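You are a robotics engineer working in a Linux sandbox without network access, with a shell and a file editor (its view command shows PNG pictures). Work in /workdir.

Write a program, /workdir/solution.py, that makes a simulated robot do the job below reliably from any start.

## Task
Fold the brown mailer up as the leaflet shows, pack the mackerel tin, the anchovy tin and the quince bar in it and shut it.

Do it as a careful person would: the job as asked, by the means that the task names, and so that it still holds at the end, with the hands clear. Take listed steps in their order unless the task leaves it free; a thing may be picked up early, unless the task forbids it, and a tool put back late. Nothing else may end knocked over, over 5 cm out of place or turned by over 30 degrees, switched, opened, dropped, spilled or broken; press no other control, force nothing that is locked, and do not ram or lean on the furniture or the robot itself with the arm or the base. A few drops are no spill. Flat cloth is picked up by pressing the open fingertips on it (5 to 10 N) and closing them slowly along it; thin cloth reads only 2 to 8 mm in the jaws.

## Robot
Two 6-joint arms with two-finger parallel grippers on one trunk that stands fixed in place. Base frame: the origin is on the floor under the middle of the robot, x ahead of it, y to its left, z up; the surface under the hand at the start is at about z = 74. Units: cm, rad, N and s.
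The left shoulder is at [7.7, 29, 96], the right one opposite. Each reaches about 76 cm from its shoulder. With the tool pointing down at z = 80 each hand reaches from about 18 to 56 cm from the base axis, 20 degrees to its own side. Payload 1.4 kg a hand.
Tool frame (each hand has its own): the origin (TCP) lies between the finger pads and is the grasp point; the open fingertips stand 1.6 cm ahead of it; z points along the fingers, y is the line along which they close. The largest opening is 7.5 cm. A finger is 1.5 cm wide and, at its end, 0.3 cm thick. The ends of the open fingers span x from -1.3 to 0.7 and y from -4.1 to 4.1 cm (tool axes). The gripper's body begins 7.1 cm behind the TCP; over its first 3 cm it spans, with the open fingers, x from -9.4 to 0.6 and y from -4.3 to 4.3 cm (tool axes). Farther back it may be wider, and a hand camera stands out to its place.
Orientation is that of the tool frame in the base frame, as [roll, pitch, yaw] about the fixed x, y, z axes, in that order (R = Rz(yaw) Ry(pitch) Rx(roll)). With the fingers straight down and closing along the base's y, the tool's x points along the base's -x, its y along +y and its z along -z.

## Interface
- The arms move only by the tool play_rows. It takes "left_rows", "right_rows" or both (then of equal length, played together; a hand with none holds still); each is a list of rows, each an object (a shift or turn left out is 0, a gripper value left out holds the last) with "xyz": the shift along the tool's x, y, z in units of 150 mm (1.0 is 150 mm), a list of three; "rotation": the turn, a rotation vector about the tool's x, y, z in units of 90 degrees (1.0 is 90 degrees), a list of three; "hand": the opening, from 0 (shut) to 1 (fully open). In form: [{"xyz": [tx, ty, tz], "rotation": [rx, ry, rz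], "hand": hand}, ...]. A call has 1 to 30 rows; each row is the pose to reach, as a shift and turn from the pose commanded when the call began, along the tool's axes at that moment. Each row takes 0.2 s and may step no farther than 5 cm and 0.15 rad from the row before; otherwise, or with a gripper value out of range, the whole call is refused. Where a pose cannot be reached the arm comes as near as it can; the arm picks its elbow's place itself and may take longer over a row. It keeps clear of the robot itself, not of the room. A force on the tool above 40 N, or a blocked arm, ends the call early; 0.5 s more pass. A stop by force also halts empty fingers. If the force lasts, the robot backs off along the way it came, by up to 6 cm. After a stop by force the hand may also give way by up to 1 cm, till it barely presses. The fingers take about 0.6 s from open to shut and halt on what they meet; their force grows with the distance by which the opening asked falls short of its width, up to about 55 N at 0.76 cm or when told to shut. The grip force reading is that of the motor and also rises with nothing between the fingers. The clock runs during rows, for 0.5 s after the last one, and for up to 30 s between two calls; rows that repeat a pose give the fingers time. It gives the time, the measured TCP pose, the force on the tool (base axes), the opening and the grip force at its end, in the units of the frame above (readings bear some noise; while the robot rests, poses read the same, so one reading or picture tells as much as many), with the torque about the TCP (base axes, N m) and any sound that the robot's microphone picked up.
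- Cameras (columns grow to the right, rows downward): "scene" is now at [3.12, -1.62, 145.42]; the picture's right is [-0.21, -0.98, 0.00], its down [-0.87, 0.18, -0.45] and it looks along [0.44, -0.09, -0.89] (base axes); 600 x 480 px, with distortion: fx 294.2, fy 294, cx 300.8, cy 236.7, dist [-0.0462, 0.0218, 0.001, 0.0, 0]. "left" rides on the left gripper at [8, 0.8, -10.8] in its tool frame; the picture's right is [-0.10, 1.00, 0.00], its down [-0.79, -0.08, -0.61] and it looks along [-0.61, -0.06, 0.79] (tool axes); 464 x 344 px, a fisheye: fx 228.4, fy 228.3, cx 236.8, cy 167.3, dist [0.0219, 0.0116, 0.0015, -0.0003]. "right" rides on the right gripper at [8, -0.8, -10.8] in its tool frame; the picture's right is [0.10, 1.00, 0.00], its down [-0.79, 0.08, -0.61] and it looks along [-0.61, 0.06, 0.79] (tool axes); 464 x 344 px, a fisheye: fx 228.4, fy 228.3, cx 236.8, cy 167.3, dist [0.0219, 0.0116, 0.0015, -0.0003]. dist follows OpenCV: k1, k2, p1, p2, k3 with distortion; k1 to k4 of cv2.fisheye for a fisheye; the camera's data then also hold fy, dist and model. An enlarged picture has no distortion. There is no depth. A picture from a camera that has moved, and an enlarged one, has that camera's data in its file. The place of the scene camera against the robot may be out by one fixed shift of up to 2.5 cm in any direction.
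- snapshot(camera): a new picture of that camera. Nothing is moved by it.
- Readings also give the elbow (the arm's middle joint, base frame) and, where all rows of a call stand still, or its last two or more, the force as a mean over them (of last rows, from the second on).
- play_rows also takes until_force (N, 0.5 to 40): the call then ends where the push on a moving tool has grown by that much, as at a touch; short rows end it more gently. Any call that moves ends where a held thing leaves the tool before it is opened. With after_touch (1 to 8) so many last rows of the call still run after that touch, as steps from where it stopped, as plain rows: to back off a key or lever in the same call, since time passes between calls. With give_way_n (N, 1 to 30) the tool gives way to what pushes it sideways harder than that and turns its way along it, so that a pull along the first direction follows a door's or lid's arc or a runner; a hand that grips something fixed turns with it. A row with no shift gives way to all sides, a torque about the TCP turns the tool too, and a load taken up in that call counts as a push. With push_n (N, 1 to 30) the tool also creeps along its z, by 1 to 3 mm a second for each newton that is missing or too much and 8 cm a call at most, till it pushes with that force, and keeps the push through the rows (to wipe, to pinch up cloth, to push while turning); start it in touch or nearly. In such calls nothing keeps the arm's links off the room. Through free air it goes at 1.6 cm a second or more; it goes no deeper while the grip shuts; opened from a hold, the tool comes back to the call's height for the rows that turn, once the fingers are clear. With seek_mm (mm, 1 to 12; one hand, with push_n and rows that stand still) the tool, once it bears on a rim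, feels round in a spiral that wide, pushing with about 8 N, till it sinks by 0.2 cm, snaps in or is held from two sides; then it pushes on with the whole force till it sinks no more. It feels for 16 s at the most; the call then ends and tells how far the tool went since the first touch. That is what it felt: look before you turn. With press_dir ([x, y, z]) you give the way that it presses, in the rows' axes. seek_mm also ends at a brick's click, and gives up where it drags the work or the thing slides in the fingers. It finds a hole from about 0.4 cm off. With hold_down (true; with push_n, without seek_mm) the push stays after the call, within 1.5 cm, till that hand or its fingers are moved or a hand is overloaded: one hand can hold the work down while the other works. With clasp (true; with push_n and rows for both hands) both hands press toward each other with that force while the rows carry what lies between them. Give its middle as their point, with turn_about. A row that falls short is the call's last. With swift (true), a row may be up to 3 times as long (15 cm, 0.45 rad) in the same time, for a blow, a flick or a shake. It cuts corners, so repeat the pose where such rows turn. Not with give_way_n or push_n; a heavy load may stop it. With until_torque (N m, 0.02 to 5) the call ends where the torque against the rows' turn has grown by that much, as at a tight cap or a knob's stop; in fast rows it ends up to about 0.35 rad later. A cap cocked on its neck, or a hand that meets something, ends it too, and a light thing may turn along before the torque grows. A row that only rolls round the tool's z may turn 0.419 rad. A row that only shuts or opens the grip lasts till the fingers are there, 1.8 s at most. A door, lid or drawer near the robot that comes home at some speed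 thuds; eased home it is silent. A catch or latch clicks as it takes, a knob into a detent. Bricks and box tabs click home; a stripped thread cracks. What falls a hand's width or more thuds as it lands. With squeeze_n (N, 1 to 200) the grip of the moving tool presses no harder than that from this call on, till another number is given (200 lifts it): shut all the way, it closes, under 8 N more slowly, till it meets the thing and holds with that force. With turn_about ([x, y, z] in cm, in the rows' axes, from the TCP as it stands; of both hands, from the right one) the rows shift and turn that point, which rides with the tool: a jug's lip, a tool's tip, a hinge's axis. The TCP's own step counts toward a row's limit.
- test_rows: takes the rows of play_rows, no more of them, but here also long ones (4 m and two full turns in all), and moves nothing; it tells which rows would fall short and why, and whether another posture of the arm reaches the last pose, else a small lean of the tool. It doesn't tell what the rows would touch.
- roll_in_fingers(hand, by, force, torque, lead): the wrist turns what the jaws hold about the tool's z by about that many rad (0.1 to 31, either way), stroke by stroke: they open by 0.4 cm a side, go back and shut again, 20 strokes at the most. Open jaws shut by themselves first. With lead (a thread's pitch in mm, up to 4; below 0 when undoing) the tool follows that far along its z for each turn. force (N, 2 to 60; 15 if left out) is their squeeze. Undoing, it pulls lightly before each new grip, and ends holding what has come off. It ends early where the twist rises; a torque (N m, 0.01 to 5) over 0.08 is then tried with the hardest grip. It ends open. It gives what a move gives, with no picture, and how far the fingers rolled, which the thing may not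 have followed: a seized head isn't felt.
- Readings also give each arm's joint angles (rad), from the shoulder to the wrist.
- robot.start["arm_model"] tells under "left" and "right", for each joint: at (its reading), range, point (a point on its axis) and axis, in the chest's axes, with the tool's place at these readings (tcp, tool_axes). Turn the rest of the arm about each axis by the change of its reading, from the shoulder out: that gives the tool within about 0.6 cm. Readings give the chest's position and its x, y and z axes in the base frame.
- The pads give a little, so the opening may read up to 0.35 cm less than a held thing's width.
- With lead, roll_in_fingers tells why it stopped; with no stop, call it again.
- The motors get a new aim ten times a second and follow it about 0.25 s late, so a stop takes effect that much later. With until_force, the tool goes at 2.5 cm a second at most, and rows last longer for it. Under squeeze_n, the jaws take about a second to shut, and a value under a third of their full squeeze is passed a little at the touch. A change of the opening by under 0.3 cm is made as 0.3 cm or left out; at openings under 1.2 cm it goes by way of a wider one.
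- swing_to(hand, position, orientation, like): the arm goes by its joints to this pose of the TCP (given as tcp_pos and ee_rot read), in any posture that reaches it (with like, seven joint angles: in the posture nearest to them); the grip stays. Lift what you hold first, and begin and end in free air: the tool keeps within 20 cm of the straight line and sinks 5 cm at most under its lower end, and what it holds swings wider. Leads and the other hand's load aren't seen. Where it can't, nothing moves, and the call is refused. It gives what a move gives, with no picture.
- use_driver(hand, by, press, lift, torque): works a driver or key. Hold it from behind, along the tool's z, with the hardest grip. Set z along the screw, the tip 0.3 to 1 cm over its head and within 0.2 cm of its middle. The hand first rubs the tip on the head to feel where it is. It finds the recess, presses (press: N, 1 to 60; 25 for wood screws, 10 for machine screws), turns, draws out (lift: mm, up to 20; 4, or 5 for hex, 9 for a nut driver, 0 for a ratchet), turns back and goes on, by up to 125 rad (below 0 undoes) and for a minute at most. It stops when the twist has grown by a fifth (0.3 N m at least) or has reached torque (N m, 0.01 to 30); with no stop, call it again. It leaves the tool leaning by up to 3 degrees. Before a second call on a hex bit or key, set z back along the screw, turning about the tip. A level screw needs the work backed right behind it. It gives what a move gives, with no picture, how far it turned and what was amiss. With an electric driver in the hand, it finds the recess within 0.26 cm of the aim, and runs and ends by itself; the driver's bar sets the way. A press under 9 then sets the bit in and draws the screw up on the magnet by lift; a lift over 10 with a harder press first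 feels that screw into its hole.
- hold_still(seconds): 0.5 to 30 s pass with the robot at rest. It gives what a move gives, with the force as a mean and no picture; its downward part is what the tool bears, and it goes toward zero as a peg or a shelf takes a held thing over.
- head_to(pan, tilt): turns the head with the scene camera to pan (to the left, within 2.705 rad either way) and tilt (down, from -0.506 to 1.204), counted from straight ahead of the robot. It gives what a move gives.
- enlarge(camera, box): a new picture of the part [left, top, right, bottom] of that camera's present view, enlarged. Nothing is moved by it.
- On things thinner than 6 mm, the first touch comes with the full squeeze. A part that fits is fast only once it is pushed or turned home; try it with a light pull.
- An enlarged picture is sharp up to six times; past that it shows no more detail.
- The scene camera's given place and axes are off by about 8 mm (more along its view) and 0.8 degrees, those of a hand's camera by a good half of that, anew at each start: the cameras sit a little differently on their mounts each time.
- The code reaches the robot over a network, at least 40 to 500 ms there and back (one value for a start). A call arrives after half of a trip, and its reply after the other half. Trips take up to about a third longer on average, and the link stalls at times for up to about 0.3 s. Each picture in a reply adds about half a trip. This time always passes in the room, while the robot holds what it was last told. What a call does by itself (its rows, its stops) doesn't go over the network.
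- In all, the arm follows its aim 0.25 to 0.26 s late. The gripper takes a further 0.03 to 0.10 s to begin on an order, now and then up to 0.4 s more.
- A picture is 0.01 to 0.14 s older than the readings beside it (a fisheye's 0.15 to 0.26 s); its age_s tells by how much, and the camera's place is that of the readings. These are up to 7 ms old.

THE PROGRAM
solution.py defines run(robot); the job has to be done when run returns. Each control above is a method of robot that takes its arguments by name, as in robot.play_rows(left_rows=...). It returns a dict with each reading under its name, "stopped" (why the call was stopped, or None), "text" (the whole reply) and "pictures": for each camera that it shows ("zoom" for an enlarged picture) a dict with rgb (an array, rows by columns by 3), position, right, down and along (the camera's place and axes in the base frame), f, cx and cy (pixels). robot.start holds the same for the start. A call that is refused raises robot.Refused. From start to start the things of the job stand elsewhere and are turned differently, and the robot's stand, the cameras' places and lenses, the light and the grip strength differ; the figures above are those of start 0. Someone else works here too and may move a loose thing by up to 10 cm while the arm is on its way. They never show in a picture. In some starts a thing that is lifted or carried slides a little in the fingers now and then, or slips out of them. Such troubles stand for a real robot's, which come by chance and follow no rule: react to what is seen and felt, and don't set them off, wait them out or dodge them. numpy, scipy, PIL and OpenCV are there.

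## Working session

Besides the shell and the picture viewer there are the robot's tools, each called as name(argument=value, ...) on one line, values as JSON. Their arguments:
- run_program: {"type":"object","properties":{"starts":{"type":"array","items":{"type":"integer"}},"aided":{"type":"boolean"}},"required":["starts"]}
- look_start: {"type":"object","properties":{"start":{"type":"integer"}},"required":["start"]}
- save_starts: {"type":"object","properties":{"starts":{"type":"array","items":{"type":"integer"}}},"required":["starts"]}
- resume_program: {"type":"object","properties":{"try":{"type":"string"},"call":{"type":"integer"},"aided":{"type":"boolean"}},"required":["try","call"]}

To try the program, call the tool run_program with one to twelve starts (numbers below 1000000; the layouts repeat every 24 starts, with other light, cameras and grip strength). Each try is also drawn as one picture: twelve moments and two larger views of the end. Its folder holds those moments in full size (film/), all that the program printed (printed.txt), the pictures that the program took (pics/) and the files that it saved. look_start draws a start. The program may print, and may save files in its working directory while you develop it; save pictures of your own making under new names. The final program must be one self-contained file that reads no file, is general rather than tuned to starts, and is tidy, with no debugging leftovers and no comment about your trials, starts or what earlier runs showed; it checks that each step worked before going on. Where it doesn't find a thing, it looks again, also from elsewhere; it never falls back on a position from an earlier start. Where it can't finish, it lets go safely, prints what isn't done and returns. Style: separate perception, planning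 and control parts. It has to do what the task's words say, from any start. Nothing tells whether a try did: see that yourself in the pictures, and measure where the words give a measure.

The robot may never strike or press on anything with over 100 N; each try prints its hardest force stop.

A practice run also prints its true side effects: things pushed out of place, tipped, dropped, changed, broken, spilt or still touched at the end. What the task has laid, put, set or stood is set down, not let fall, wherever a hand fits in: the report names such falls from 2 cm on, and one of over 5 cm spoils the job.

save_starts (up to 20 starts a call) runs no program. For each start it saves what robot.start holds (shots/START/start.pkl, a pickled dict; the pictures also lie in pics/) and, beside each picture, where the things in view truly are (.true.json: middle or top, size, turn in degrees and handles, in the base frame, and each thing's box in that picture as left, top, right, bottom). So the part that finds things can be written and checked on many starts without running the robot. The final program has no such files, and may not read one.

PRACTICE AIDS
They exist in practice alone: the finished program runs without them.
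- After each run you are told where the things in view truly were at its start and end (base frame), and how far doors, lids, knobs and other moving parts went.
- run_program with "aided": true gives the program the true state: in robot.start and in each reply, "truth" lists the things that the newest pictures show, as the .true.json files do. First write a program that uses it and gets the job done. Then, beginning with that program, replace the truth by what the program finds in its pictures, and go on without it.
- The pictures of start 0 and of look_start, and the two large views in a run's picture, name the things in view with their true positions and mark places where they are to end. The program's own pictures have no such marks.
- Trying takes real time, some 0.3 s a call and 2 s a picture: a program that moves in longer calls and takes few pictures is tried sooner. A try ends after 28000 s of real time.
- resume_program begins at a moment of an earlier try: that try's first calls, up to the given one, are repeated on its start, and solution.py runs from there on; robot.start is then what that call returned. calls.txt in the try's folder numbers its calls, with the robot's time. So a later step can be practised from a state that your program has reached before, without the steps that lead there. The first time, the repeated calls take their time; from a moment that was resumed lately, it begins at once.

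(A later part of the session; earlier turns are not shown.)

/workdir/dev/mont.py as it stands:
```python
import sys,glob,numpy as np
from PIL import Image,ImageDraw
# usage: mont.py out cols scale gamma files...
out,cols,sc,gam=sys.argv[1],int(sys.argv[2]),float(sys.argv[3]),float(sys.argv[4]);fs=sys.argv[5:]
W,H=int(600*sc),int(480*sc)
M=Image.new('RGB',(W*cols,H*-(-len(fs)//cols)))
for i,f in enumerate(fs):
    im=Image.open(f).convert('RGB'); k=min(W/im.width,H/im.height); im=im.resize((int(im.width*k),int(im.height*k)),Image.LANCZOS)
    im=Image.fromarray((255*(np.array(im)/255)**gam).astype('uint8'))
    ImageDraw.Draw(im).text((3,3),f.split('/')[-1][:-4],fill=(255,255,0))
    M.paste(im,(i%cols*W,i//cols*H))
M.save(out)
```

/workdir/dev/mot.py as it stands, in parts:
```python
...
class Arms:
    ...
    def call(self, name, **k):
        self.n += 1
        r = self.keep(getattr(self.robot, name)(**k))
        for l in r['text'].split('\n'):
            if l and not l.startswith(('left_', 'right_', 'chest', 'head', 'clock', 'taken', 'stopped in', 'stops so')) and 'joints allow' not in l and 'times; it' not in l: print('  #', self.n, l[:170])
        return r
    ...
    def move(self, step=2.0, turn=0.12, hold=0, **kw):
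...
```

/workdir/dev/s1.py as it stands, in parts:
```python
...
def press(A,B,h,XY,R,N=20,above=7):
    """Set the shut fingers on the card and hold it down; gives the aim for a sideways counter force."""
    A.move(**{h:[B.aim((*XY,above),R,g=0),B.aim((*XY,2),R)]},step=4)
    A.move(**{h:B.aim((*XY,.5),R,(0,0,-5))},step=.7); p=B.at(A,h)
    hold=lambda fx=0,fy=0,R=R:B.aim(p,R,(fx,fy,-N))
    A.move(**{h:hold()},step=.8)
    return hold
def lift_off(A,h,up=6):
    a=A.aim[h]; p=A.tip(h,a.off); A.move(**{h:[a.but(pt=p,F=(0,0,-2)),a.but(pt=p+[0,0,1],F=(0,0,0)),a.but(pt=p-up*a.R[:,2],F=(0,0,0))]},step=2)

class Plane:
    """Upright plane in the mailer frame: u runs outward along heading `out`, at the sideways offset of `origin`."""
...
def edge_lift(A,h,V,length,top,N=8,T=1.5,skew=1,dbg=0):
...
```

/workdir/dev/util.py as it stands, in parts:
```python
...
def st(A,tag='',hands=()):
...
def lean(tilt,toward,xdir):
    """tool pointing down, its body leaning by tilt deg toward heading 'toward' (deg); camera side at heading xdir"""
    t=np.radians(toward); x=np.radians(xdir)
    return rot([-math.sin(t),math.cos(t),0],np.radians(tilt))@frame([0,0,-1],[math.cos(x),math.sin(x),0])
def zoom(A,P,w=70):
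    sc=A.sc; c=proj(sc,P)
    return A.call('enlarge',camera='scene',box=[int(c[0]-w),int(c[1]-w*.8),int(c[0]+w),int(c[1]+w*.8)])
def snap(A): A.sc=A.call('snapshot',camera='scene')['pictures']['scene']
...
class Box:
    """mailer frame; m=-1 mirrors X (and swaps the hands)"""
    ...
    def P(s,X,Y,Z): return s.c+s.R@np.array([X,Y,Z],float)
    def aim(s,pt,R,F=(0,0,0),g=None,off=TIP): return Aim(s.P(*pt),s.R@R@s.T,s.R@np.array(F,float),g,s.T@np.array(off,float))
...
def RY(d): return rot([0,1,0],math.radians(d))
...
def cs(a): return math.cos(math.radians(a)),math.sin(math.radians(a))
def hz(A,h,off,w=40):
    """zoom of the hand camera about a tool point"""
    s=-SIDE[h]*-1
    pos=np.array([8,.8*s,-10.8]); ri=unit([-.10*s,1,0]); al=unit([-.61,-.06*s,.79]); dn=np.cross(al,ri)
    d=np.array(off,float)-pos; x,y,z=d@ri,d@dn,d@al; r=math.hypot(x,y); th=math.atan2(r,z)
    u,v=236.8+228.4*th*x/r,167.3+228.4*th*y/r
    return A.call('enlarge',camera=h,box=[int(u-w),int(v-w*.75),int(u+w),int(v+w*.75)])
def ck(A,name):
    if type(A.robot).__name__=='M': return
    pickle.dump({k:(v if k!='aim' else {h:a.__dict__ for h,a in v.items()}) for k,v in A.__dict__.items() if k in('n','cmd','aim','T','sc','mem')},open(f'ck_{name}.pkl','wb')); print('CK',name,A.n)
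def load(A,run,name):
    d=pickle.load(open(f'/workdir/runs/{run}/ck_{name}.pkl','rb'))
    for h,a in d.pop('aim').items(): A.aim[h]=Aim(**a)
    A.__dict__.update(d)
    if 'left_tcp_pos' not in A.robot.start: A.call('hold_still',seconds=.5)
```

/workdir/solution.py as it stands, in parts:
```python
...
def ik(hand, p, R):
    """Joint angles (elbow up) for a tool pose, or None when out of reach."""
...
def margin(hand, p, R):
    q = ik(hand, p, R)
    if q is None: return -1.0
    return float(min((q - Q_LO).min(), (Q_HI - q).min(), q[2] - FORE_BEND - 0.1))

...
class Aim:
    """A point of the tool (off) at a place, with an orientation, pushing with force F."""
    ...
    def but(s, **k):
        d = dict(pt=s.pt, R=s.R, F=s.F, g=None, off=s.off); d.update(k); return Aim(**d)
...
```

View /workdir/tmp/m.png

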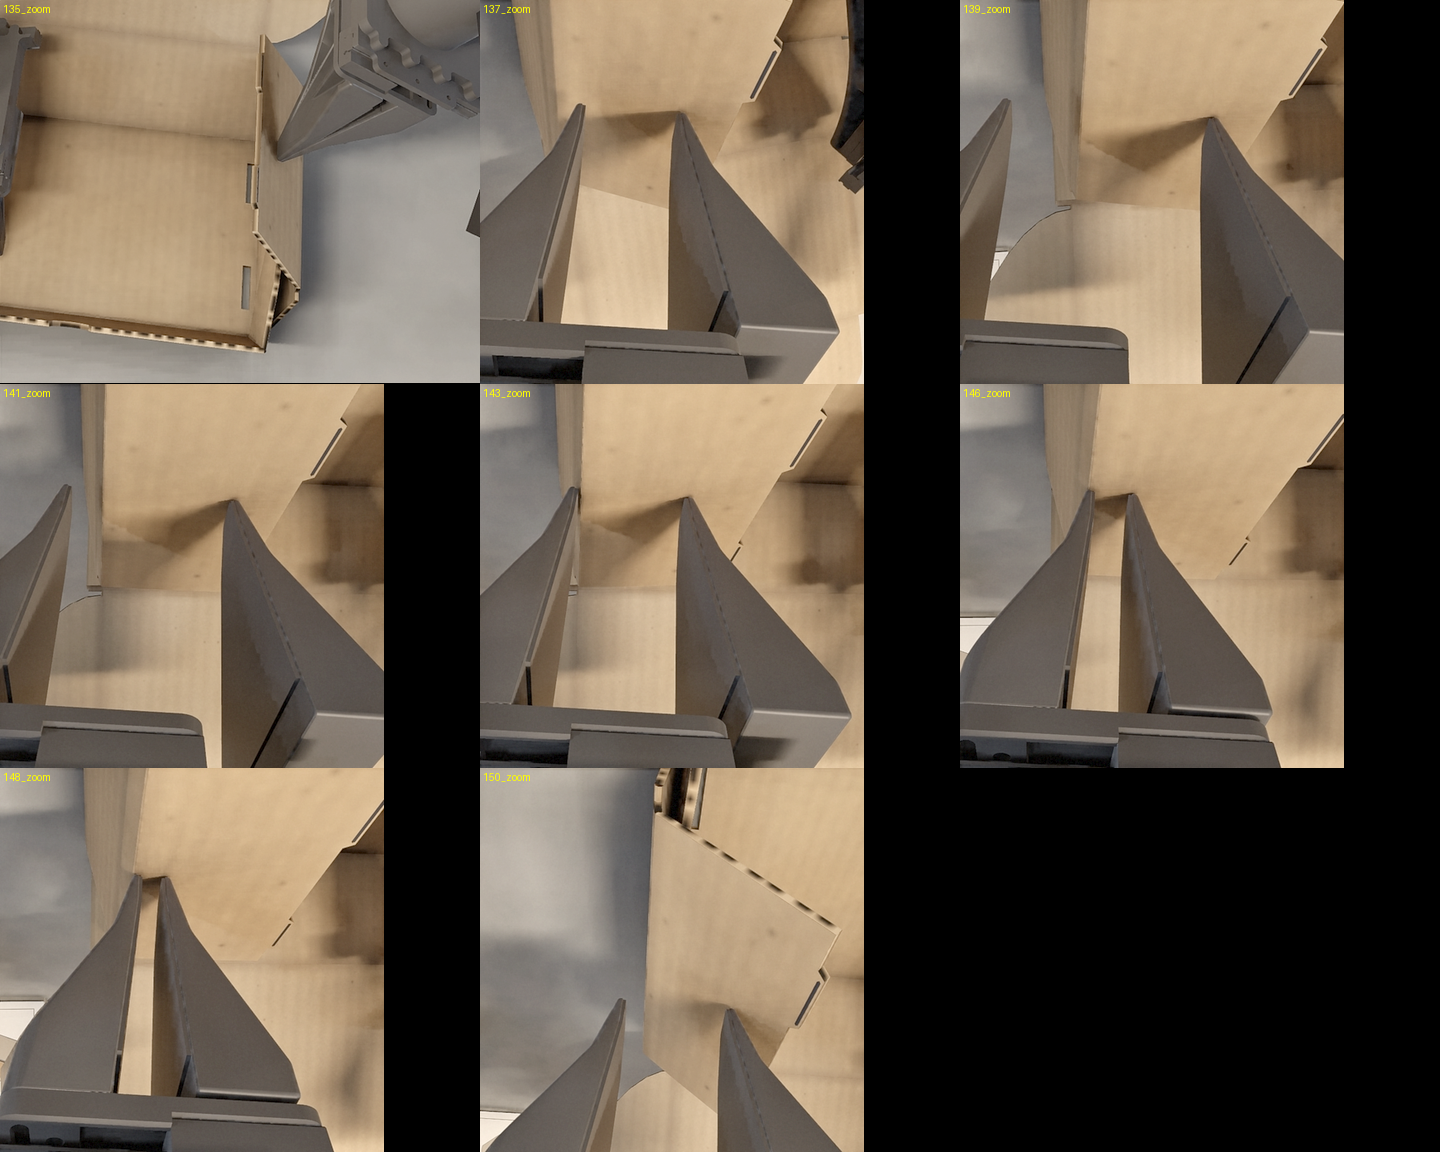

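```bash
cd /workdir; cat > dev/e1.py <<'E'
def run(robot):
    A=Arms(robot); load(A,'047_start23','front'); st(A,'start')
    B=Box(A); h,o='left','right'; X=2.5
    hold=press(A,B,o,(X,8.5),lean(25,90,0),N=20); st(A,'held'); B=Box(A)
    V=Plane(B,(X,-6.4),-90,0)
    def arc(a,r=4.8,T=0,side=1):
        c,s=cs(a); return V.aim(r*c+.4*s*side,.15+r*s-.4*c*side,np.interp(a,[70,140],[35,10]) if side>0 else 5,(-T*s,T*c),0)
    A.move(**{h:[V.aim(6,12,20,g=0),V.aim(8,6,35),arc(55)]},step=3)
    for top,T in ((150,8),(162,10),(172,12)):
        A.move(**{h:[arc(a,T=t) for a,t in ((80,1),(100,3),(120,4),(135,5),(top,T))]},step=2); st(A,top,[h])
        if top==172: snap(A); zoom(A,B.P(0,-4,2),60)
        A.move(**{h:[arc(a) for a in (135,120,100,80,60)]},step=2); st(A,'rel')
    for low in (70,55):
        A.move(**{h:[arc(60,9),arc(110,9,side=-1),arc(110,side=-1),arc(90,side=-1),arc(low,T=-1,side=-1)]},step=2); st(A,'nudge',[h])
        A.move(**{h:[arc(90,side=-1),arc(110,side=-1),arc(110,9,side=-1),arc(45,9),arc(40)]},step=2); st(A,'rel')
        A.move(**{h:[arc(a,T=1.5) for a in (60,80,92)]},step=2); st(A,'repush',[h])
        A.move(**{h:[arc(a) for a in (80,60)]},step=2); st(A,'rel')
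    A.call('hold_still',seconds=20); st(A,'later')
E
dev/b.sh dev/util.py dev/s1.py dev/s2.py dev/e1.py; cat dev/b.sh
```

```text
#!/bin/bash
# build an experiment into solution.py
cd /workdir; cat dev/kin.py dev/mot.py "$@" > solution.py; python3 -m py_compile solution.py
```

resume_program(try="047_start23", call=41, aided=true)

```text
start 23: the program ran to its end; ended at 158 s after 21 calls; force stops 0; side effects: prize box back is still touched; picture: runs/051_start23/film.png
truly, at the start (base frame, cm): brown mailer middle [43.9, 2.1, 74.1], turned 170.0 degrees; mackerel tin middle [63.2, 33.2, 75.0], turned 96.0 degrees; brown mailer inside top [43.8, 1.7, 74.3], turned 170.0 degrees; anchovy tin middle [47.4, 36.6, 74.9], turned -20.0 degrees; quince bar middle [51.7, -30.6, 74.9], turned 93.0 degrees; brown mailer right back ear middle [29.5, -4.8, 74.1], turned to 0.0 degrees (shut 90.0, open 0.0); brown mailer right lid wing middle [29.1, -14.6, 74.1], turned to 0.0 degrees (shut 90.0, open 0.0); brown mailer right front ear middle [32.9, 13.7, 74.1], turned to -0.0 degrees (shut 90.0, open 0.0); brown mailer back wall middle [42.2, -7.3, 74.1], turned to -0.0 degrees (shut 90.0, open 0.0); brown mailer lid middle [40.5, -16.5, 74.1], turned to 0.0 degrees (shut 90.0, open 0.0); brown mailer right outer wall middle [30.6, 4.5, 74.1], turned to -0.0 degrees (shut 90.0, open 0.0); brown mailer right wall top middle [27.2, 5.2, 74.1], turned to 0.0 degrees (shut 90.0, open 0.0); brown mailer right inner wall middle [23.8, 5.8, 74.1], turned to 0.0 degrees (shut 90.0, open 0.0); brown mailer front wall middle [45.6, 11.5, 74.1], turned to 0.0 degrees (shut 90.0, open 0.0); brown mailer tuck flap middle [38.8, -25.4, 74.1], turned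 to -0.0 degrees (shut 90.0, open 0.0); brown mailer left lid wing middle [51.8, -18.7, 74.1], turned to 0.0 degrees (shut 90.0, open 0.0)
truly, at the end (base frame, cm): brown mailer middle [40.7, 13.0, 74.9], turned 177.0 degrees; mackerel tin middle [63.2, 33.2, 75.0], turned 96.0 degrees; brown mailer inside top [40.7, 12.6, 75.0], turned 177.0 degrees; anchovy tin middle [47.4, 36.6, 74.9], turned -20.0 degrees; quince bar middle [51.7, -30.6, 74.9], turned 93.0 degrees; brown mailer back wall middle [40.2, 3.5, 74.1], turned to 7.0 degrees (shut 90.0, open 0.0); brown mailer front wall middle [41.1, 19.4, 78.9], turned to 81.9 degrees (shut 90.0, open 0.0); brown mailer lid middle [39.6, -5.8, 74.2], turned to 0.3 degrees (shut 90.0, open 0.0); brown mailer right back ear middle [27.3, 4.4, 74.2], turned to 0.6 degrees (shut 90.0, open 0.0); brown mailer right front ear middle [28.3, 20.2, 78.7], turned to -0.5 degrees (shut 90.0, open 0.0); brown mailer right lid wing middle [28.1, -5.3, 74.2], turned to 0.1 degrees (shut 90.0, open 0.0); brown mailer right outer wall middle [27.3, 13.8, 75.0], turned to 1.2 degrees (shut 90.0, open 0.0); brown mailer left back ear middle [53.0, 2.9, 74.2], turned to 0.0 degrees (shut 90.0, open 0.0); brown mailer left front ear middle [54.0, 18.7, 78.7], turned to -0.5 degrees (shut 90.0, open 0.0); brown mailer left lid wing middle [51.1, -6.7, 74.2], turned to 0.0 degrees (shut 90.0, open 0.0); brown mailer tuck flap middle [39.1, -14.9, 74.2], turned to 0.0 degrees (shut 90.0, open 0.0)
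truly, parts that move: brown mailer right back ear turns from 90 (shut) to 0 (open) degrees: 0 at the start, 0 to 0.6 on the way, 0.6 at the end; brown mailer right lid wing turns from 90 (shut) to 0 (open) degrees: 0 at the start, 0 to 0.1 on the way, 0.1 at the end; brown mailer right front ear turns from 90 (shut) to 0 (open) degrees: -0 at the start, -9.7 to -0 on the way, -0.5 at the end; brown mailer back wall turns from 90 (shut) to 0 (open) degrees: -0 at the start, -0 to 14.8 on the way, 7 at the end; brown mailer lid turns from 90 (shut) to 0 (open) degrees: 0 at the start, -1.2 to 0.4 on the way, 0.3 at the end; brown mailer right outer wall turns from 90 (shut) to 0 (open) degrees: -0 at the start, -0 to 1.3 on the way, 1.2 at the end; brown mailer right wall top turns from 90 (shut) to 0 (open) degrees: 0 at the start, 0 to 0 on the way, -0 at the end; brown mailer right inner wall turns from 90 (shut) to 0 (open) degrees: 0 at the start, 0 to 0 on the way, 0 at the end
41 start box 40.7,12.9,75.6 177 t13 F=78 B=14 
44 held 
46 150 box 40.7,13.1,74.2 177 t0 F=136 B=-0 lfe=-2 rfe=-2  |l 2.8,-4.5,2.0 F 0.5,7.3,-4.7
47 rel box 40.7,13.0,75.0 177 t7 F=78 B=7 
48 162 box 40.7,13.1,74.1 177 t0 F=139 B=-0 lfe=-5 rfe=-5  |l 2.8,-4.0,2.2 F 0.4,6.9,-13.0
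49 rel box 40.7,13.0,74.8 177 t6 F=79 B=6 lfe=-1 rfe=-1 
50 172 box 40.7,13.1,74.1 177 t0 F=140 B=-0 lfe=-6 rfe=-6  |l 2.9,-3.9,2.2 F 0.0,6.3,-20.2
53 rel box 40.7,13.0,74.7 177 t5 F=82 B=5 lfe=-0 rfe=-0 
54 nudge F=67  |l 2.7,-7.5,4.4 F -0.3,-1.0,1.8
55 rel 
56 repush F=87  |l 2.6,-6.4,4.8 F -0.0,1.2,-1.2
57 rel F=82 
58 nudge box 40.7,13.1,74.3 177 t2 F=58 B=2  |l 2.4,-8.5,4.3 F -0.1,-0.9,-0.4
59 rel box 40.7,13.1,74.6 177 t4 F=65 B=4 
60 repush box 40.7,13.0,74.9 177 t7 F=87 B=7  |l 2.6,-6.3,4.9 F -0.1,0.9,-0.6
61 rel F=82 
62 later
```

```bash
cd /workdir; cat > dev/e1.py <<'E'
def run(robot):
    A=Arms(robot); load(A,'047_start23','front'); st(A,'start')
    B=Box(A); h,o='left','right'; X=2.5
    hold=press(A,B,o,(X,8.5),lean(25,90,0),N=20); st(A,'held'); B=Box(A)
    V=Plane(B,(X,-6.4),-90,0)
    def arc(a,r=4.8,T=0,side=1):
        c,s=cs(a); return V.aim(r*c+.4*s*side,.15+r*s-.4*c*side,np.interp(a,[70,140],[35,10]) if side>0 else 5,(-T*s,T*c),0)
    A.move(**{h:[V.aim(6,12,20,g=0),V.aim(8,6,35),arc(55)]},step=3)
    for wait in (10,30,30):
        A.move(**{h:[arc(a,T=t) for a,t in ((80,1),(100,3),(120,4),(135,5),(150,8))]},step=2); st(A,wait,[h])
        A.call('hold_still',seconds=wait); st(A,wait)
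        A.move(**{h:[arc(a) for a in (135,120,100,80,60)]},step=2); st(A,'rel')
E
dev/b.sh dev/util.py dev/s1.py dev/s2.py dev/e1.py
```

```text
(no output)
```

resume_program(try="047_start23", call=41, aided=true)

```text
start 23: the program ran to its end; ended at 188 s after 13 calls; force stops 0; side effects: prize box back is still touched; picture: runs/052_start23/film.png
truly, at the start (base frame, cm): brown mailer middle [43.9, 2.1, 74.1], turned 170.0 degrees; mackerel tin middle [63.2, 33.2, 75.0], turned 96.0 degrees; brown mailer inside top [43.8, 1.7, 74.3], turned 170.0 degrees; anchovy tin middle [47.4, 36.6, 74.9], turned -20.0 degrees; quince bar middle [51.7, -30.6, 74.9], turned 93.0 degrees; brown mailer right back ear middle [29.5, -4.8, 74.1], turned to 0.0 degrees (shut 90.0, open 0.0); brown mailer right lid wing middle [29.1, -14.6, 74.1], turned to 0.0 degrees (shut 90.0, open 0.0); brown mailer right front ear middle [32.9, 13.7, 74.1], turned to -0.0 degrees (shut 90.0, open 0.0); brown mailer back wall middle [42.2, -7.3, 74.1], turned to -0.0 degrees (shut 90.0, open 0.0); brown mailer lid middle [40.5, -16.5, 74.1], turned to 0.0 degrees (shut 90.0, open 0.0); brown mailer right outer wall middle [30.6, 4.5, 74.1], turned to -0.0 degrees (shut 90.0, open 0.0); brown mailer right wall top middle [27.2, 5.2, 74.1], turned to 0.0 degrees (shut 90.0, open 0.0); brown mailer right inner wall middle [23.8, 5.8, 74.1], turned to 0.0 degrees (shut 90.0, open 0.0); brown mailer front wall middle [45.6, 11.5, 74.1], turned to 0.0 degrees (shut 90.0, open 0.0); brown mailer tuck flap middle [38.8, -25.4, 74.1], turned to -0.0 degrees (shut 90.0, open 0.0); brown mailer left lid wing middle [51.8, -18.7, 74.1], turned to 0.0 degrees (shut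 90.0, open 0.0)
truly, at the end (base frame, cm): brown mailer middle [40.7, 13.0, 74.7], turned 177.0 degrees; mackerel tin middle [63.2, 33.2, 75.0], turned 96.0 degrees; brown mailer inside top [40.7, 12.6, 74.8], turned 177.0 degrees; anchovy tin middle [47.4, 36.6, 74.9], turned -20.0 degrees; quince bar middle [51.7, -30.6, 74.9], turned 93.0 degrees; brown mailer back wall middle [40.2, 3.5, 74.1], turned to 4.8 degrees (shut 90.0, open 0.0); brown mailer front wall middle [41.1, 19.6, 78.3], turned to 80.5 degrees (shut 90.0, open 0.0); brown mailer lid middle [39.6, -5.9, 74.2], turned to 0.3 degrees (shut 90.0, open 0.0); brown mailer right back ear middle [27.3, 4.4, 74.2], turned to 0.6 degrees (shut 90.0, open 0.0); brown mailer right front ear middle [28.3, 20.4, 78.2], turned to -1.0 degrees (shut 90.0, open 0.0); brown mailer right lid wing middle [28.1, -5.3, 74.2], turned to 0.1 degrees (shut 90.0, open 0.0); brown mailer right outer wall middle [27.2, 13.8, 74.7], turned to 0.9 degrees (shut 90.0, open 0.0); brown mailer left back ear middle [53.0, 2.9, 74.2], turned to 0.0 degrees (shut 90.0, open 0.0); brown mailer left front ear middle [54.0, 18.9, 78.2], turned to -1.0 degrees (shut 90.0, open 0.0); brown mailer left lid wing middle [51.1, -6.7, 74.2], turned to 0.0 degrees (shut 90.0, open 0.0); brown mailer tuck flap middle [39.1, -14.9, 74.2], turned to 0.0 degrees (shut 90.0, open 0.0)
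truly, parts that move: brown mailer right back ear turns from 90 (shut) to 0 (open) degrees: 0 at the start, 0 to 0.6 on the way, 0.6 at the end; brown mailer right lid wing turns from 90 (shut) to 0 (open) degrees: 0 at the start, 0 to 0.1 on the way, 0.1 at the end; brown mailer right front ear turns from 90 (shut) to 0 (open) degrees: -0 at the start, -4.9 to -0 on the way, -1 at the end; brown mailer back wall turns from 90 (shut) to 0 (open) degrees: -0 at the start, -0 to 13.8 on the way, 4.8 at the end; brown mailer lid turns from 90 (shut) to 0 (open) degrees: 0 at the start, -1.2 to 0.3 on the way, 0.3 at the end; brown mailer right outer wall turns from 90 (shut) to 0 (open) degrees: -0 at the start, -0 to 1.3 on the way, 0.9 at the end; brown mailer right wall top turns from 90 (shut) to 0 (open) degrees: 0 at the start, 0 to 0 on the way, -0 at the end; brown mailer right inner wall turns from 90 (shut) to 0 (open) degrees: 0 at the start, 0 to 0 on the way, 0 at the end
41 start box 40.7,12.9,75.6 177 t13 F=78 B=14 
44 held 
46 10 box 40.7,13.1,74.2 177 t0 F=136 B=-0 lfe=-2 rfe=-2  |l 2.9,-4.6,2.0 F 0.4,7.4,-4.4
47 10 
48 rel box 40.7,13.0,74.8 177 t6 F=78 B=6 
49 30 box 40.7,13.1,74.1 177 t0 F=138 B=-0  |l 2.7,-3.9,2.5 F 0.4,6.4,-6.8
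50 30 lfe=-5 rfe=-5 
51 rel box 40.7,13.0,74.7 177 t5 F=80 B=5 lfe=-1 rfe=-1 
52 30 box 40.7,13.1,74.1 177 t0 F=138 B=-0 lfe=-3 rfe=-3  |l 2.8,-3.9,2.5 F 0.5,6.3,-6.6
53 30 lfe=-5 rfe=-5 
54 rel box 40.7,13.0,74.7 177 t5 F=80 B=5 lfe=-1 rfe=-1
```

```bash
cd /workdir; sed -n '40,42p' runs/052_start23/calls.txt; tail -2 runs/052_start23/calls.txt; ls -ld --time-style=full-iso runs/* | awk '{print $7,$9}' | cut -c1-8,19- | tr '\n' ' '
```

```text
40 88.2 s play_rows
41 90.4 s play_rows
42 93.6 s play_rows
53 185.3 s hold_still
54 187.7 s play_rows
20:44:57 runs/003_start0 20:44:57 runs/004_start4 20:44:57 runs/005_start4 20:44:57 runs/006_start4 20:45:00 runs/007_start4 20:45:00 runs/008_start4 20:45:00 runs/009_start4 20:45:00 runs/010_start4 20:45:00 runs/011_start4 20:45:00 runs/012_start4 20:45:00 runs/013_start4 20:45:01 runs/014_start4 20:45:01 runs/015_start4 20:45:01 runs/016_start4 20:45:01 runs/017_start4 20:45:01 runs/018_start4 20:45:01 runs/019_start4 20:45:01 runs/020_start23 20:45:01 runs/021_start23 20:45:03 runs/022_start23 20:45:03 runs/023_start4 20:45:03 runs/024_start4 20:45:03 runs/025_start23 20:45:03 runs/026_start23 20:45:03 runs/027_start23 20:45:03 runs/028_start23 20:45:05 runs/029_start23 20:45:05 runs/030_start23 20:45:05 runs/031_start23 20:45:05 runs/032_start23 20:45:05 runs/033_start4 20:45:05 runs/034_start4 20:45:07 runs/035_start23 20:45:07 runs/036_start23 20:45:07 runs/037_start23 20:45:07 runs/038_start23 20:45:07 runs/039_start23 20:45:07 runs/040_start23 21:17:54 runs/041_start23 21:20:26 runs/042_start23 21:23:13 runs/043_start23 21:28:40 runs/044_start23 21:33:29 runs/045_start23 21:36:40 runs/046_start23 21:44:34 runs/047_start23 21:54:26 runs/048_start23 21:56:22 runs/049_start23 21:58:20 runs/050_start23 22:06:31 runs/051_start23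 22:09:36 runs/052_start23 
```

```bash
cd /workdir
cat > dev/s2.py <<'E'
def ear(A,m,end,wall,top=155):
    """end: -1 front, +1 back"""
    B=Box(A,m); h=B.Rt; c,s=cs(wall); up=np.array([0,end*c,s]); n=np.array([0,-end*s,c]); ex=np.array([1.,0,0])
    def f(e,rho=2.6,r=4.2,T=0,g=0):
        ce,se=cs(e); out=se*ex-ce*n
        p=np.array([10,6.4*end,.15])+rho*up+r*(ce*ex+se*n)+.65*out
        R=lean(np.interp(e,[30,110],[33,8]),0,np.interp(e,[0,150],[235,200])) if end>0 else lean(np.interp(e,[0,110],[20,8]),0,np.interp(e,[0,150],[185,250]))
        return B.aim(p,R,-T*out,g)
    a=f(-22); A.move(**{h:[a.but(pt=a.pt-9*a.R[:,2],g=0),a.but(pt=a.pt-4*a.R[:,2]),a]},step=3,turn=.14); st(A,'behind')
    A.move(**{h:[f(e,T=1.5) for e in np.linspace(0,top,9)]},step=2); st(A,'ear')
    A.move(**{h:[f(e) for e in (130,105,80,60)]+[f(60,rho=9)]},step=2.5); st(A,'rel')
def ears(A,m):
    B=Box(A,m); o=B.L
    hold=press(A,B,o,(-4,-2.5),lean(20,180,-90),N=15,above=11); snap(A)
    ear(A,m,1,A.T['back wall']['now']); ear(A,m,-1,A.T['front wall']['now'])
def pre_lift(A,m):
    B=Box(A,m); h=B.Rt; V=Plane(B,(10.33,0),0,-90)
    A.move(**{h:V.aim(12,11,10)},step=4,turn=.14)
    edge_lift(A,h,Plane(B,(16.9,0),0,-90),6.6,85,N=8,T=3)
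def hold_ears(A,m):
    B=Box(A,m); h=B.Rt; R=lean(45,0,180); off=(-2.7,0,-.55)
    f=lambda z,w,N=0:B.aim((10.8,0,z),R,(0,0,-N),w/7.5,off)
    A.move(**{h:[f(12,7.5),f(8.5,7.5)]},step=4,turn=.14); st(A,'over',[h]); snap(A); zoom(A,B.P(8,0,5),50)
    A.move(**{h:[f(7,7.5,6)]},step=.5); st(A,'on',[h])
    A.move(**{h:[f(6.7,6.2,8),f(6.3,4.8,8)]},step=.2); st(A,'mid',[h])
    A.move(**{h:[f(5.8,3.6,10),f(5.3,2.4,12)]},step=.25); st(A,'down',[h]); zoom(A,B.P(8,0,5),50)
def side_wall(A,m):
    B=Box(A,m); h=B.Rt; V=Plane(B,(10.33,0),0,-90); n='right' if m>0 else 'left'
    bend=A.T[n+' wall top']['now']+A.T[n+' inner wall']['now']
    def arc(a,T=0,r=4.4):
        c,s=cs(a); c2,s2=cs(a+bend); return V.aim(6.3*c+r*c2+.4*s2,.15+6.3*s+r*s2-.4*c2,np.interp(a+bend,[45,130],[45,25]),(-T*s2,T*c2),0)
    A.move(**{h:[V.aim(15,11,30,g=0),V.aim(16,5,45),V.aim(15,1,45),V.aim(11.5,1,45)]},step=3); st(A,'under')
    A.move(**{h:[arc(a,1) for a in range(0,91,15)]},step=3); st(A,'up',[h]); snap(A); zoom(A,B.P(8,0,5),50)
def roll(A,m):
    B=Box(A,m); h=B.Rt
    def f(phi,w,tl,T=2.5,r=4.6):
        c,s=cs(phi); d=np.array([-s,0,c]); out=np.array([c,0,s])
        p=np.array([10.33-.67*min(1,phi/150),-.5,6.45])+r*d+.3*out
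        return B.aim(p,RY(tl)@lean(20,-90,-90),-T*out,w/7.5,(0,w/2+.1,1.6))
    for k,path in enumerate(([(45,1,20),(60,3,15),(75,5,10),(90,6.5,5)],[(105,6.2,0),(120,5.6,0)],[(135,4.7,0),(150,3.5,0)],[(165,2.2,0),(180,1,0,0)],[(180,.5,0,0)])):
        A.move(**{h:[f(*v) for v in path]},step=.7,hold=1); st(A,path[-1][0],[h])
    a=A.aim[h]; a=a.but(pt=a.p,off=(0,0,0),F=(0,0,0),g=.45); A.move(**{h:[a]*3+[a.but(pt=a.pt+[0,0,9])]}); st(A,'rel'); hz(A,h,(0,0,5),90)
E
cat > dev/e1.py <<'E'
def run(robot):
    A=Arms(robot); load(A,'047_start23','ears')
    pre_lift(A,1); lift_off(A,'left',11); A.move(left=Aim([33,20,90],lean(10,90,180)),right=Aim([33,-15,88],lean(10,-90,180)),step=4)
    ears(A,-1); pre_lift(A,-1); ck(A,'ears2')
    hold_ears(A,-1); lift_off(A,'right',11); st(A,'free'); ck(A,'held')
    side_wall(A,1); ck(A,'side'); roll(A,1); ck(A,'roll')
E
dev/b.sh dev/util.py dev/s1.py dev/s2.py dev/e1.py; cat dev/mock.py; python3 - <<'E'
exec(open('/workdir/solution.py').read())
for pose in ((40,0,-90),(40,0,-100),(38,-3,-95),(42,0,-90)):
    B=Box(None,-1,pose); a=B.aim((10.8,0,6),lean(45,0,180),off=(-2.7,0,-.55)); print(pose,margin('left',a.p,a.R),ik('left',a.p,a.R))
E
```

```text
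# ideal robot for checking reach and self-collision offline: python3 dev/mock.py x y yaw
import sys,numpy as np
sys.path.insert(0,'/workdir'); import solution as S
from scipy.spatial.transform import Rotation as Rot
class M:
    mock=1
    class Refused(Exception): pass
    def __init__(s,pose):
        s.pose=pose; s.p={'left':(np.array([25,45,98.]),S.lean(0,0,180)),'right':(np.array([25,-45,98.]),S.lean(0,0,180))}; s.g={'left':1,'right':1}; s.start=s.rep(); s.n=0
    def rep(s):
        r={'text':'','stopped':None,'truth':[{'name':'brown mailer','centre':[*s.pose[:2],74.1],'yaw':s.pose[2],'tilt':0}]+[{'name':n,'now':75} for n in S.AB],'pictures':{'scene':dict(position=np.array([3,0,145.]),along=np.array([.44,0,-.89]),right=np.array([0,-1,0]),down=np.array([-.89,0,-.44]),f=294,cx=300,cy=240)}}
        for h,(p,R) in s.p.items(): r[h+'_tcp_pos']=p; r[h+'_ee_rot']=Rot.from_matrix(R).as_euler('xyz'); r[h+'_grip_width']=7.5*s.g[h]; r[h+'_grasp_force']=0
        return r
    def check(s):
        m=[S.margin(h,*s.p[h]) for h in s.p]
        if min(m)<=-1: return m+[0,0]
        sp=[S.arm_spheres(h,*s.p[h],s.g[h]) for h in s.p]
        return m+[S.arm_gap(*sp),min(map(S.plate_gap,sp))]
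    def say(s,w):
        if min(w[:2])<.1 or min(w[2:])<2: print('  ??',s.n,'margin L,R, gap, plate',np.round(w,2))
    def play_rows(s,**k):
        s.n+=1; p0=dict(s.p); W=[]
        for i in range(max(len(k.get(h+'_rows',[])) for h in s.p)):
            for h in s.p:
                if h+'_rows' in k:
                    w=k[h+'_rows'][i]; p,R=p0[h]; s.p[h]=(p+R@np.array(w['xyz'])*15,R@Rot.from_rotvec(np.array(w['rotation'])*np.pi/2).as_matrix()); s.g[h]=w.get('hand',s.g[h])
            W.append(s.check())
        s.say(np.min(W,0)); return s.rep()
    def swing_to(s,hand,position,orientation,**k):
        s.n+=1; s.p[hand]=(np.array(position),Rot.from_euler('xyz',orientation).as_matrix()); s.say(s.check()); return s.rep()
    def __getattr__(s,n):
        def f(**k): s.n+=1; return s.rep()
        return f
S.st=lambda A,tag='',hands=():None
S.load=lambda A,*a:S.snap(A)
S.run(M([float(v) for v in sys.argv[1:4]]))
(40, 0, -90) 0.21975815589589276 [0.19 0.64 2.08 0.24 0.8  1.84]
(40, 0, -100) 0.4789315092918962 [0.18 0.77 1.8  0.56 0.79 1.58]
(38, -3, -95) 0.22207835528540376 [0.28 0.65 2.04 0.26 0.8  1.84]
(42, 0, -90) 0.23402034736886912 [0.18 0.69 1.98 0.3  0.8  1.82]
```

```bash
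cd /workdir; python3 dev/mock.py 40.3 0.1 -91
```

```text
  !reach left [ 25.9  44.4 104. ] [-0.54  0.06  1.52  1.56  1.57 -0.54]
  !reach left [ 25.9  44.4 106. ] [-0.54  0.08  1.42  1.64  1.57 -0.54]
  ?? 8 margin L,R, gap, plate [-0.11  1.08 47.65  7.77]
  !reach left [ 26.7  41.4 104.2] [-0.44  0.05  1.53  1.57  1.55 -0.44]
  ?? 9 margin L,R, gap, plate [-0.04  0.59 26.56 11.31]
```

resume_program(try="047_start23", call=83, aided=true)

```text
start 23: the program ran to its end; ended at 274 s after 43 calls; force stops 0; side effects: prize box right inner is still touched; picture: runs/053_start23/film.png
truly, at the start (base frame, cm): brown mailer middle [43.9, 2.1, 74.1], turned 170.0 degrees; mackerel tin middle [63.2, 33.2, 75.0], turned 96.0 degrees; brown mailer inside top [43.8, 1.7, 74.3], turned 170.0 degrees; anchovy tin middle [47.4, 36.6, 74.9], turned -20.0 degrees; quince bar middle [51.7, -30.6, 74.9], turned 93.0 degrees; brown mailer right back ear middle [29.5, -4.8, 74.1], turned to 0.0 degrees (shut 90.0, open 0.0); brown mailer right lid wing middle [29.1, -14.6, 74.1], turned to 0.0 degrees (shut 90.0, open 0.0); brown mailer right front ear middle [32.9, 13.7, 74.1], turned to -0.0 degrees (shut 90.0, open 0.0); brown mailer back wall middle [42.2, -7.3, 74.1], turned to -0.0 degrees (shut 90.0, open 0.0); brown mailer lid middle [40.5, -16.5, 74.1], turned to 0.0 degrees (shut 90.0, open 0.0); brown mailer right outer wall middle [30.6, 4.5, 74.1], turned to -0.0 degrees (shut 90.0, open 0.0); brown mailer right wall top middle [27.2, 5.2, 74.1], turned to 0.0 degrees (shut 90.0, open 0.0); brown mailer right inner wall middle [23.8, 5.8, 74.1], turned to 0.0 degrees (shut 90.0, open 0.0); brown mailer front wall middle [45.6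, 11.5, 74.1], turned to 0.0 degrees (shut 90.0, open 0.0); brown mailer tuck flap middle [38.8, -25.4, 74.1], turned to -0.0 degrees (shut 90.0, open 0.0); brown mailer left lid wing middle [51.8, -18.7, 74.1], turned to 0.0 degrees (shut 90.0, open 0.0)
truly, at the end (base frame, cm): brown mailer middle [39.4, -2.1, 74.1], turned -96.0 degrees; mackerel tin middle [63.2, 33.2, 75.0], turned 96.0 degrees; brown mailer inside top [39.8, -2.1, 74.3], turned -96.0 degrees; anchovy tin middle [47.4, 36.6, 74.9], turned -20.0 degrees; quince bar middle [51.7, -30.6, 74.9], turned 93.0 degrees; brown mailer left outer wall middle [40.6, 9.6, 77.0], turned to 63.7 degrees (shut 90.0, open 0.0); brown mailer right inner wall middle [38.6, -9.9, 82.9], turned to 47.7 degrees (shut 90.0, open 0.0); brown mailer left front ear middle [35.1, 8.6, 78.2], turned to 86.5 degrees (shut 90.0, open 0.0); brown mailer left wall top middle [40.7, 11.1, 80.1], turned to 6.0 degrees (shut 90.0, open 0.0); brown mailer right wall top middle [38.4, -12.5, 80.8], turned to 8.2 degrees (shut 90.0, open 0.0); brown mailer left inner wall middle [40.8, 12.1, 83.4], turned to 3.2 degrees (shut 90.0, open 0.0); brown mailer right front ear middle [33.1, -11.5, 78.2], turned to 88.7 degrees (shut 90.0, open 0.0); brown mailer right outer wall middle [38.4, -12.4, 77.3], turned to 88.3 degrees (shut 90.0, open 0.0); brown mailer left back ear middle [46.4, 7.4, 78.3], turned to 88.7 degrees (shut 90.0, open 0.0); brown mailer right back ear middle [44.5, -12.4, 78.3], turned to 93.3 degrees (shut 90.0, open 0.0); brown mailer front wall middle [31.5, -1.3, 76.9], turned to 61.2 degrees (shut 90.0, open 0.0)
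truly, parts that move: brown mailer right back ear turns from 90 (shut) to 0 (open) degrees: 0 at the start, 0 to 156 on the way, 93.3 at the end; brown mailer right lid wing turns from 90 (shut) to 0 (open) degrees: 0 at the start, 0 to 0.1 on the way, 0.1 at the end; brown mailer right front ear turns from 90 (shut) to 0 (open) degrees: -0 at the start, -0 to 156.7 on the way, 88.7 at the end; brown mailer back wall turns from 90 (shut) to 0 (open) degrees: -0 at the start, -0 to 59.3 on the way, 54 at the end; brown mailer lid turns from 90 (shut) to 0 (open) degrees: 0 at the start, -6.6 to 0 on the way, -6.6 at the end; brown mailer right outer wall turns from 90 (shut) to 0 (open) degrees: -0 at the start, -0 to 116.5 on the way, 88.3 at the end; brown mailer right wall top turns from 90 (shut) to 0 (open) degrees: 0 at the start, -0.1 to 15.4 on the way, 8.2 at the end; brown mailer right inner wall turns from 90 (shut) to 0 (open) degrees: 0 at the start, -0.1 to 76.3 on the way, 47.7 at the end
88 lift u0 -0.3 z-0.0,0.0 end r6.2 a76/85 box 40.3,0.1,74.1 -91 t0 F=63 B=59 Ld=-7 rfe=76 rbe=74 rt=7 ri=76  |r 18.0,-0.6,6.0 F -5.3,0.7,-7.5
89 rel rt=1 ri=38 
96 behind B=58 lbe=3 rbe=71 
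97 ear lbe=153 
98 rel lbe=78 
99 behind 
100 ear lfe=160 
101 rel lfe=83 
106 lift u0 -0.3 z-0.1,-0.1 end r4.9 a76/85 lo=27 lt=16 li=14  |l -17.8,-1.0,4.7 F 2.6,-0.1,-0.4
107 rel lo=40 lt=12 li=9 
CK ears2 107
108 over lfe=107 lbe=105 lo=98 lt=14 li=12  |l -10.9,0.5,9.3 F 2.2,0.4,-2.4
111 on lfe=127 lbe=118 lo=103 lt=18  |l -11.0,-0.1,7.2 F 1.7,0.5,-7.7
112 mid lfe=145 lbe=138 lo=109 lt=16 li=8  |l -10.9,-0.7,6.3 F 1.5,1.2,-9.9 w4.78
113 down F=56 lfe=153 lbe=156 lo=114 li=4  |l -10.9,-0.9,5.4 F 1.9,1.7,-14.5 w2.39
115 free box 40.3,-3.0,74.1 -87 t0 F=61 B=54 lfe=87 lbe=89 rbe=64 lo=64 lt=6 
CK held 115
116 under 
117 up box 39.2,-0.5,76.2 -96 t19 rfe=82 rbe=80 ro=76 rt=7 ri=51  |r 10.6,2.4,10.1 F -1.9,-0.1,-1.2
CK side 119
120 90 box 38.3,-0.3,75.7 -101 t14 rfe=127 rbe=117 lo=67 ro=104 ri=65  |r 4.6,1.1,9.0 F -3.6,3.1,-14.3 w6.47
121 120 box 39.5,-0.5,74.7 -101 t3 rfe=128 rbe=121 ri=69  |r 4.8,-0.2,7.2 F -2.6,4.6,-17.9 w5.56
122 150 box 40.9,-1.1,74.1 -94 t0 rbe=123 lo=71  |r 5.2,-0.3,6.8 F -2.5,5.1,-21.3 w3.61
123 180 box 41.8,-0.9,74.1 -88 t0 F=58 rfe=153 rbe=152 lo=74 ro=113 rt=13 ri=71  |r 6.7,-0.3,6.4 F -2.4,3.6,-18.2 w1.14
124 180 F=55 rfe=157 rbe=156 ro=116 rt=15 ri=67  |r 6.6,-0.4,6.4 F -1.7,3.2,-17.3 w0.68
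125 rel box 39.4,-2.1,74.1 -96 t0 F=61 rfe=89 rbe=93 lo=64 ro=88 rt=8 ri=48 
CK roll 126
```

```bash
cd /workdir; python3 dev/mont.py tmp/m.png 2 1 0.7 runs/053_start23/pics/*_zoom.png
```

```text
(no output)
```

```bash
cd /workdir; cat > dev/e1.py <<'E'
def run(robot):
    A=Arms(robot); load(A,'047_start23','ears')
    pre_lift(A,1); lift_off(A,'left',11); A.move(left=Aim([33,20,90],lean(10,90,180)),right=Aim([33,-15,88],lean(10,-90,180)),step=4)
    ears(A,-1); ck(A,'ears2')
    hold_ears(A,-1); lift_off(A,'right',11); st(A,'free'); ck(A,'held')
    if A.T['front wall']['now']<80: return
    side_wall(A,1); ck(A,'side'); roll(A,1); ck(A,'roll')
E
dev/b.sh dev/util.py dev/s1.py dev/s2.py dev/e1.py
```

```text
(no output)
```

resume_program(try="047_start23", call=83, aided=true)

```text
start 23: the program ran to its end; ended at 258 s after 37 calls; force stops 0; side effects: prize box left front ear is still touched; picture: runs/054_start23/film.png
truly, at the start (base frame, cm): brown mailer middle [43.9, 2.1, 74.1], turned 170.0 degrees; mackerel tin middle [63.2, 33.2, 75.0], turned 96.0 degrees; brown mailer inside top [43.8, 1.7, 74.3], turned 170.0 degrees; anchovy tin middle [47.4, 36.6, 74.9], turned -20.0 degrees; quince bar middle [51.7, -30.6, 74.9], turned 93.0 degrees; brown mailer right back ear middle [29.5, -4.8, 74.1], turned to 0.0 degrees (shut 90.0, open 0.0); brown mailer right lid wing middle [29.1, -14.6, 74.1], turned to 0.0 degrees (shut 90.0, open 0.0); brown mailer right front ear middle [32.9, 13.7, 74.1], turned to -0.0 degrees (shut 90.0, open 0.0); brown mailer back wall middle [42.2, -7.3, 74.1], turned to -0.0 degrees (shut 90.0, open 0.0); brown mailer lid middle [40.5, -16.5, 74.1], turned to 0.0 degrees (shut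 90.0, open 0.0); brown mailer right outer wall middle [30.6, 4.5, 74.1], turned to -0.0 degrees (shut 90.0, open 0.0); brown mailer right wall top middle [27.2, 5.2, 74.1], turned to 0.0 degrees (shut 90.0, open 0.0); brown mailer right inner wall middle [23.8, 5.8, 74.1], turned to 0.0 degrees (shut 90.0, open 0.0); brown mailer front wall middle [45.6, 11.5, 74.1], turned to 0.0 degrees (shut 90.0, open 0.0); brown mailer tuck flap middle [38.8, -25.4, 74.1], turned to -0.0 degrees (shut 90.0, open 0.0); brown mailer left lid wing middle [51.8, -18.7, 74.1], turned to 0.0 degrees (shut 90.0, open 0.0)
truly, at the end (base frame, cm): brown mailer middle [40.0, 0.3, 74.2], turned -90.0 degrees; mackerel tin middle [63.2, 33.2, 75.0], turned 96.0 degrees; brown mailer inside top [40.4, 0.3, 74.3], turned -90.0 degrees; anchovy tin middle [47.4, 36.6, 74.9], turned -20.0 degrees; quince bar middle [51.7, -30.6, 74.9], turned 93.0 degrees; brown mailer left front ear middle [36.6, 10.7, 77.1], turned to 82.3 degrees (shut 90.0, open 0.0); brown mailer left back ear middle [45.8, 10.9, 78.2], turned to 77.7 degrees (shut 90.0, open 0.0); brown mailer left outer wall middle [40.1, 13.8, 74.1], turned to 0.0 degrees (shut 90.0, open 0.0); brown mailer right front ear middle [36.5, -10.0, 77.1], turned to 82.6 degrees (shut 90.0, open 0.0); brown mailer left wall top middle [40.1, 17.3, 74.2], turned to 0.6 degrees (shut 90.0, open 0.0); brown mailer right back ear middle [45.8, -10.9, 78.1], turned to 65.3 degrees (shut 90.0, open 0.0); brown mailer front wall middle [33.7, 0.3, 77.3], turned to 92.1 degrees (shut 90.0, open 0.0); brown mailer right outer wall middle [39.9, -13.2, 74.2], turned to -0.0 degrees (shut 90.0, open 0.0); brown mailer back wall middle [48.1, 0.2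, 76.8], turned to 57.1 degrees (shut 90.0, open 0.0); brown mailer left inner wall middle [40.2, 20.7, 74.2], turned to 0.0 degrees (shut 90.0, open 0.0); brown mailer right wall top middle [39.9, -16.7, 74.2], turned to -0.1 degrees (shut 90.0, open 0.0)
truly, parts that move: brown mailer right back ear turns from 90 (shut) to 0 (open) degrees: 0 at the start, 0 to 74.1 on the way, 65.3 at the end; brown mailer right lid wing turns from 90 (shut) to 0 (open) degrees: 0 at the start, 0 to 0.1 on the way, 0.1 at the end; brown mailer right front ear turns from 90 (shut) to 0 (open) degrees: -0 at the start, -0 to 82.6 on the way, 82.6 at the end; brown mailer back wall turns from 90 (shut) to 0 (open) degrees: -0 at the start, -0 to 59.3 on the way, 57.1 at the end; brown mailer lid turns from 90 (shut) to 0 (open) degrees: 0 at the start, -6.6 to 0 on the way, -6.6 at the end; brown mailer right outer wall turns from 90 (shut) to 0 (open) degrees: -0 at the start, -0 to 0.7 on the way, -0 at the end; brown mailer right wall top turns from 90 (shut) to 0 (open) degrees: 0 at the start, -0.1 to 9.6 on the way, -0.1 at the end; brown mailer right inner wall turns from 90 (shut) to 0 (open) degrees: 0 at the start, -0.1 to 77.3 on the way, 38.9 at the end
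88 lift u0 -0.4 z0.0,0.1 end r6.2 a80/85 box 40.3,0.1,74.1 -91 t0 F=63 B=59 Ld=-7 rfe=76 rbe=74 rt=10 ri=77  |r 17.7,-0.5,6.1 F -4.4,0.4,-7.1
89 rel rt=1 ri=38 
96 behind B=57 lbe=3 rbe=72 
97 ear lbe=152 
98 rel lbe=78 
99 behind 
100 ear lfe=162 
101 rel lfe=83 
CK ears2 101
102 over  |l -10.8,0.1,8.8 F 0.2,0.3,0.5
105 on F=66  |l -11.1,-0.4,6.5 F 0.0,0.2,-3.3
106 mid F=82  |l -11.1,0.2,5.7 F -0.8,-1.2,-4.5 w4.76
107 down F=92 lfe=79  |l -11.8,0.8,4.3 F 1.1,-2.1,-8.0 w2.39
109 free rbe=65 
CK held 109
110 under 
111 up box 40.0,0.3,74.1 -90 t0 lfe=82  |r 7.8,0.1,10.4 F -0.3,-0.2,-0.9
CK side 113
114 90  |r 6.0,-1.2,6.2 F -0.4,0.3,-1.8 w6.5
115 120  |r 7.0,-1.4,4.0 F -0.3,0.7,-2.7 w5.59
116 150  |r 8.5,-1.2,2.4 F 0.1,0.9,-2.8 w3.51
117 180 rfe=81  |r 9.9,-0.8,1.9 F -1.3,0.6,-1.6 w0.91
118 180 rfe=83  |r 10.0,-1.0,1.8 F -1.1,0.5,-1.3 w0.6
119 rel 
CK roll 120
```

```bash
cd /workdir; python3 dev/mont.py tmp/m.png 2 1 0.7 runs/054_start23/pics/*_zoom.png
```

```text
(no output)
```

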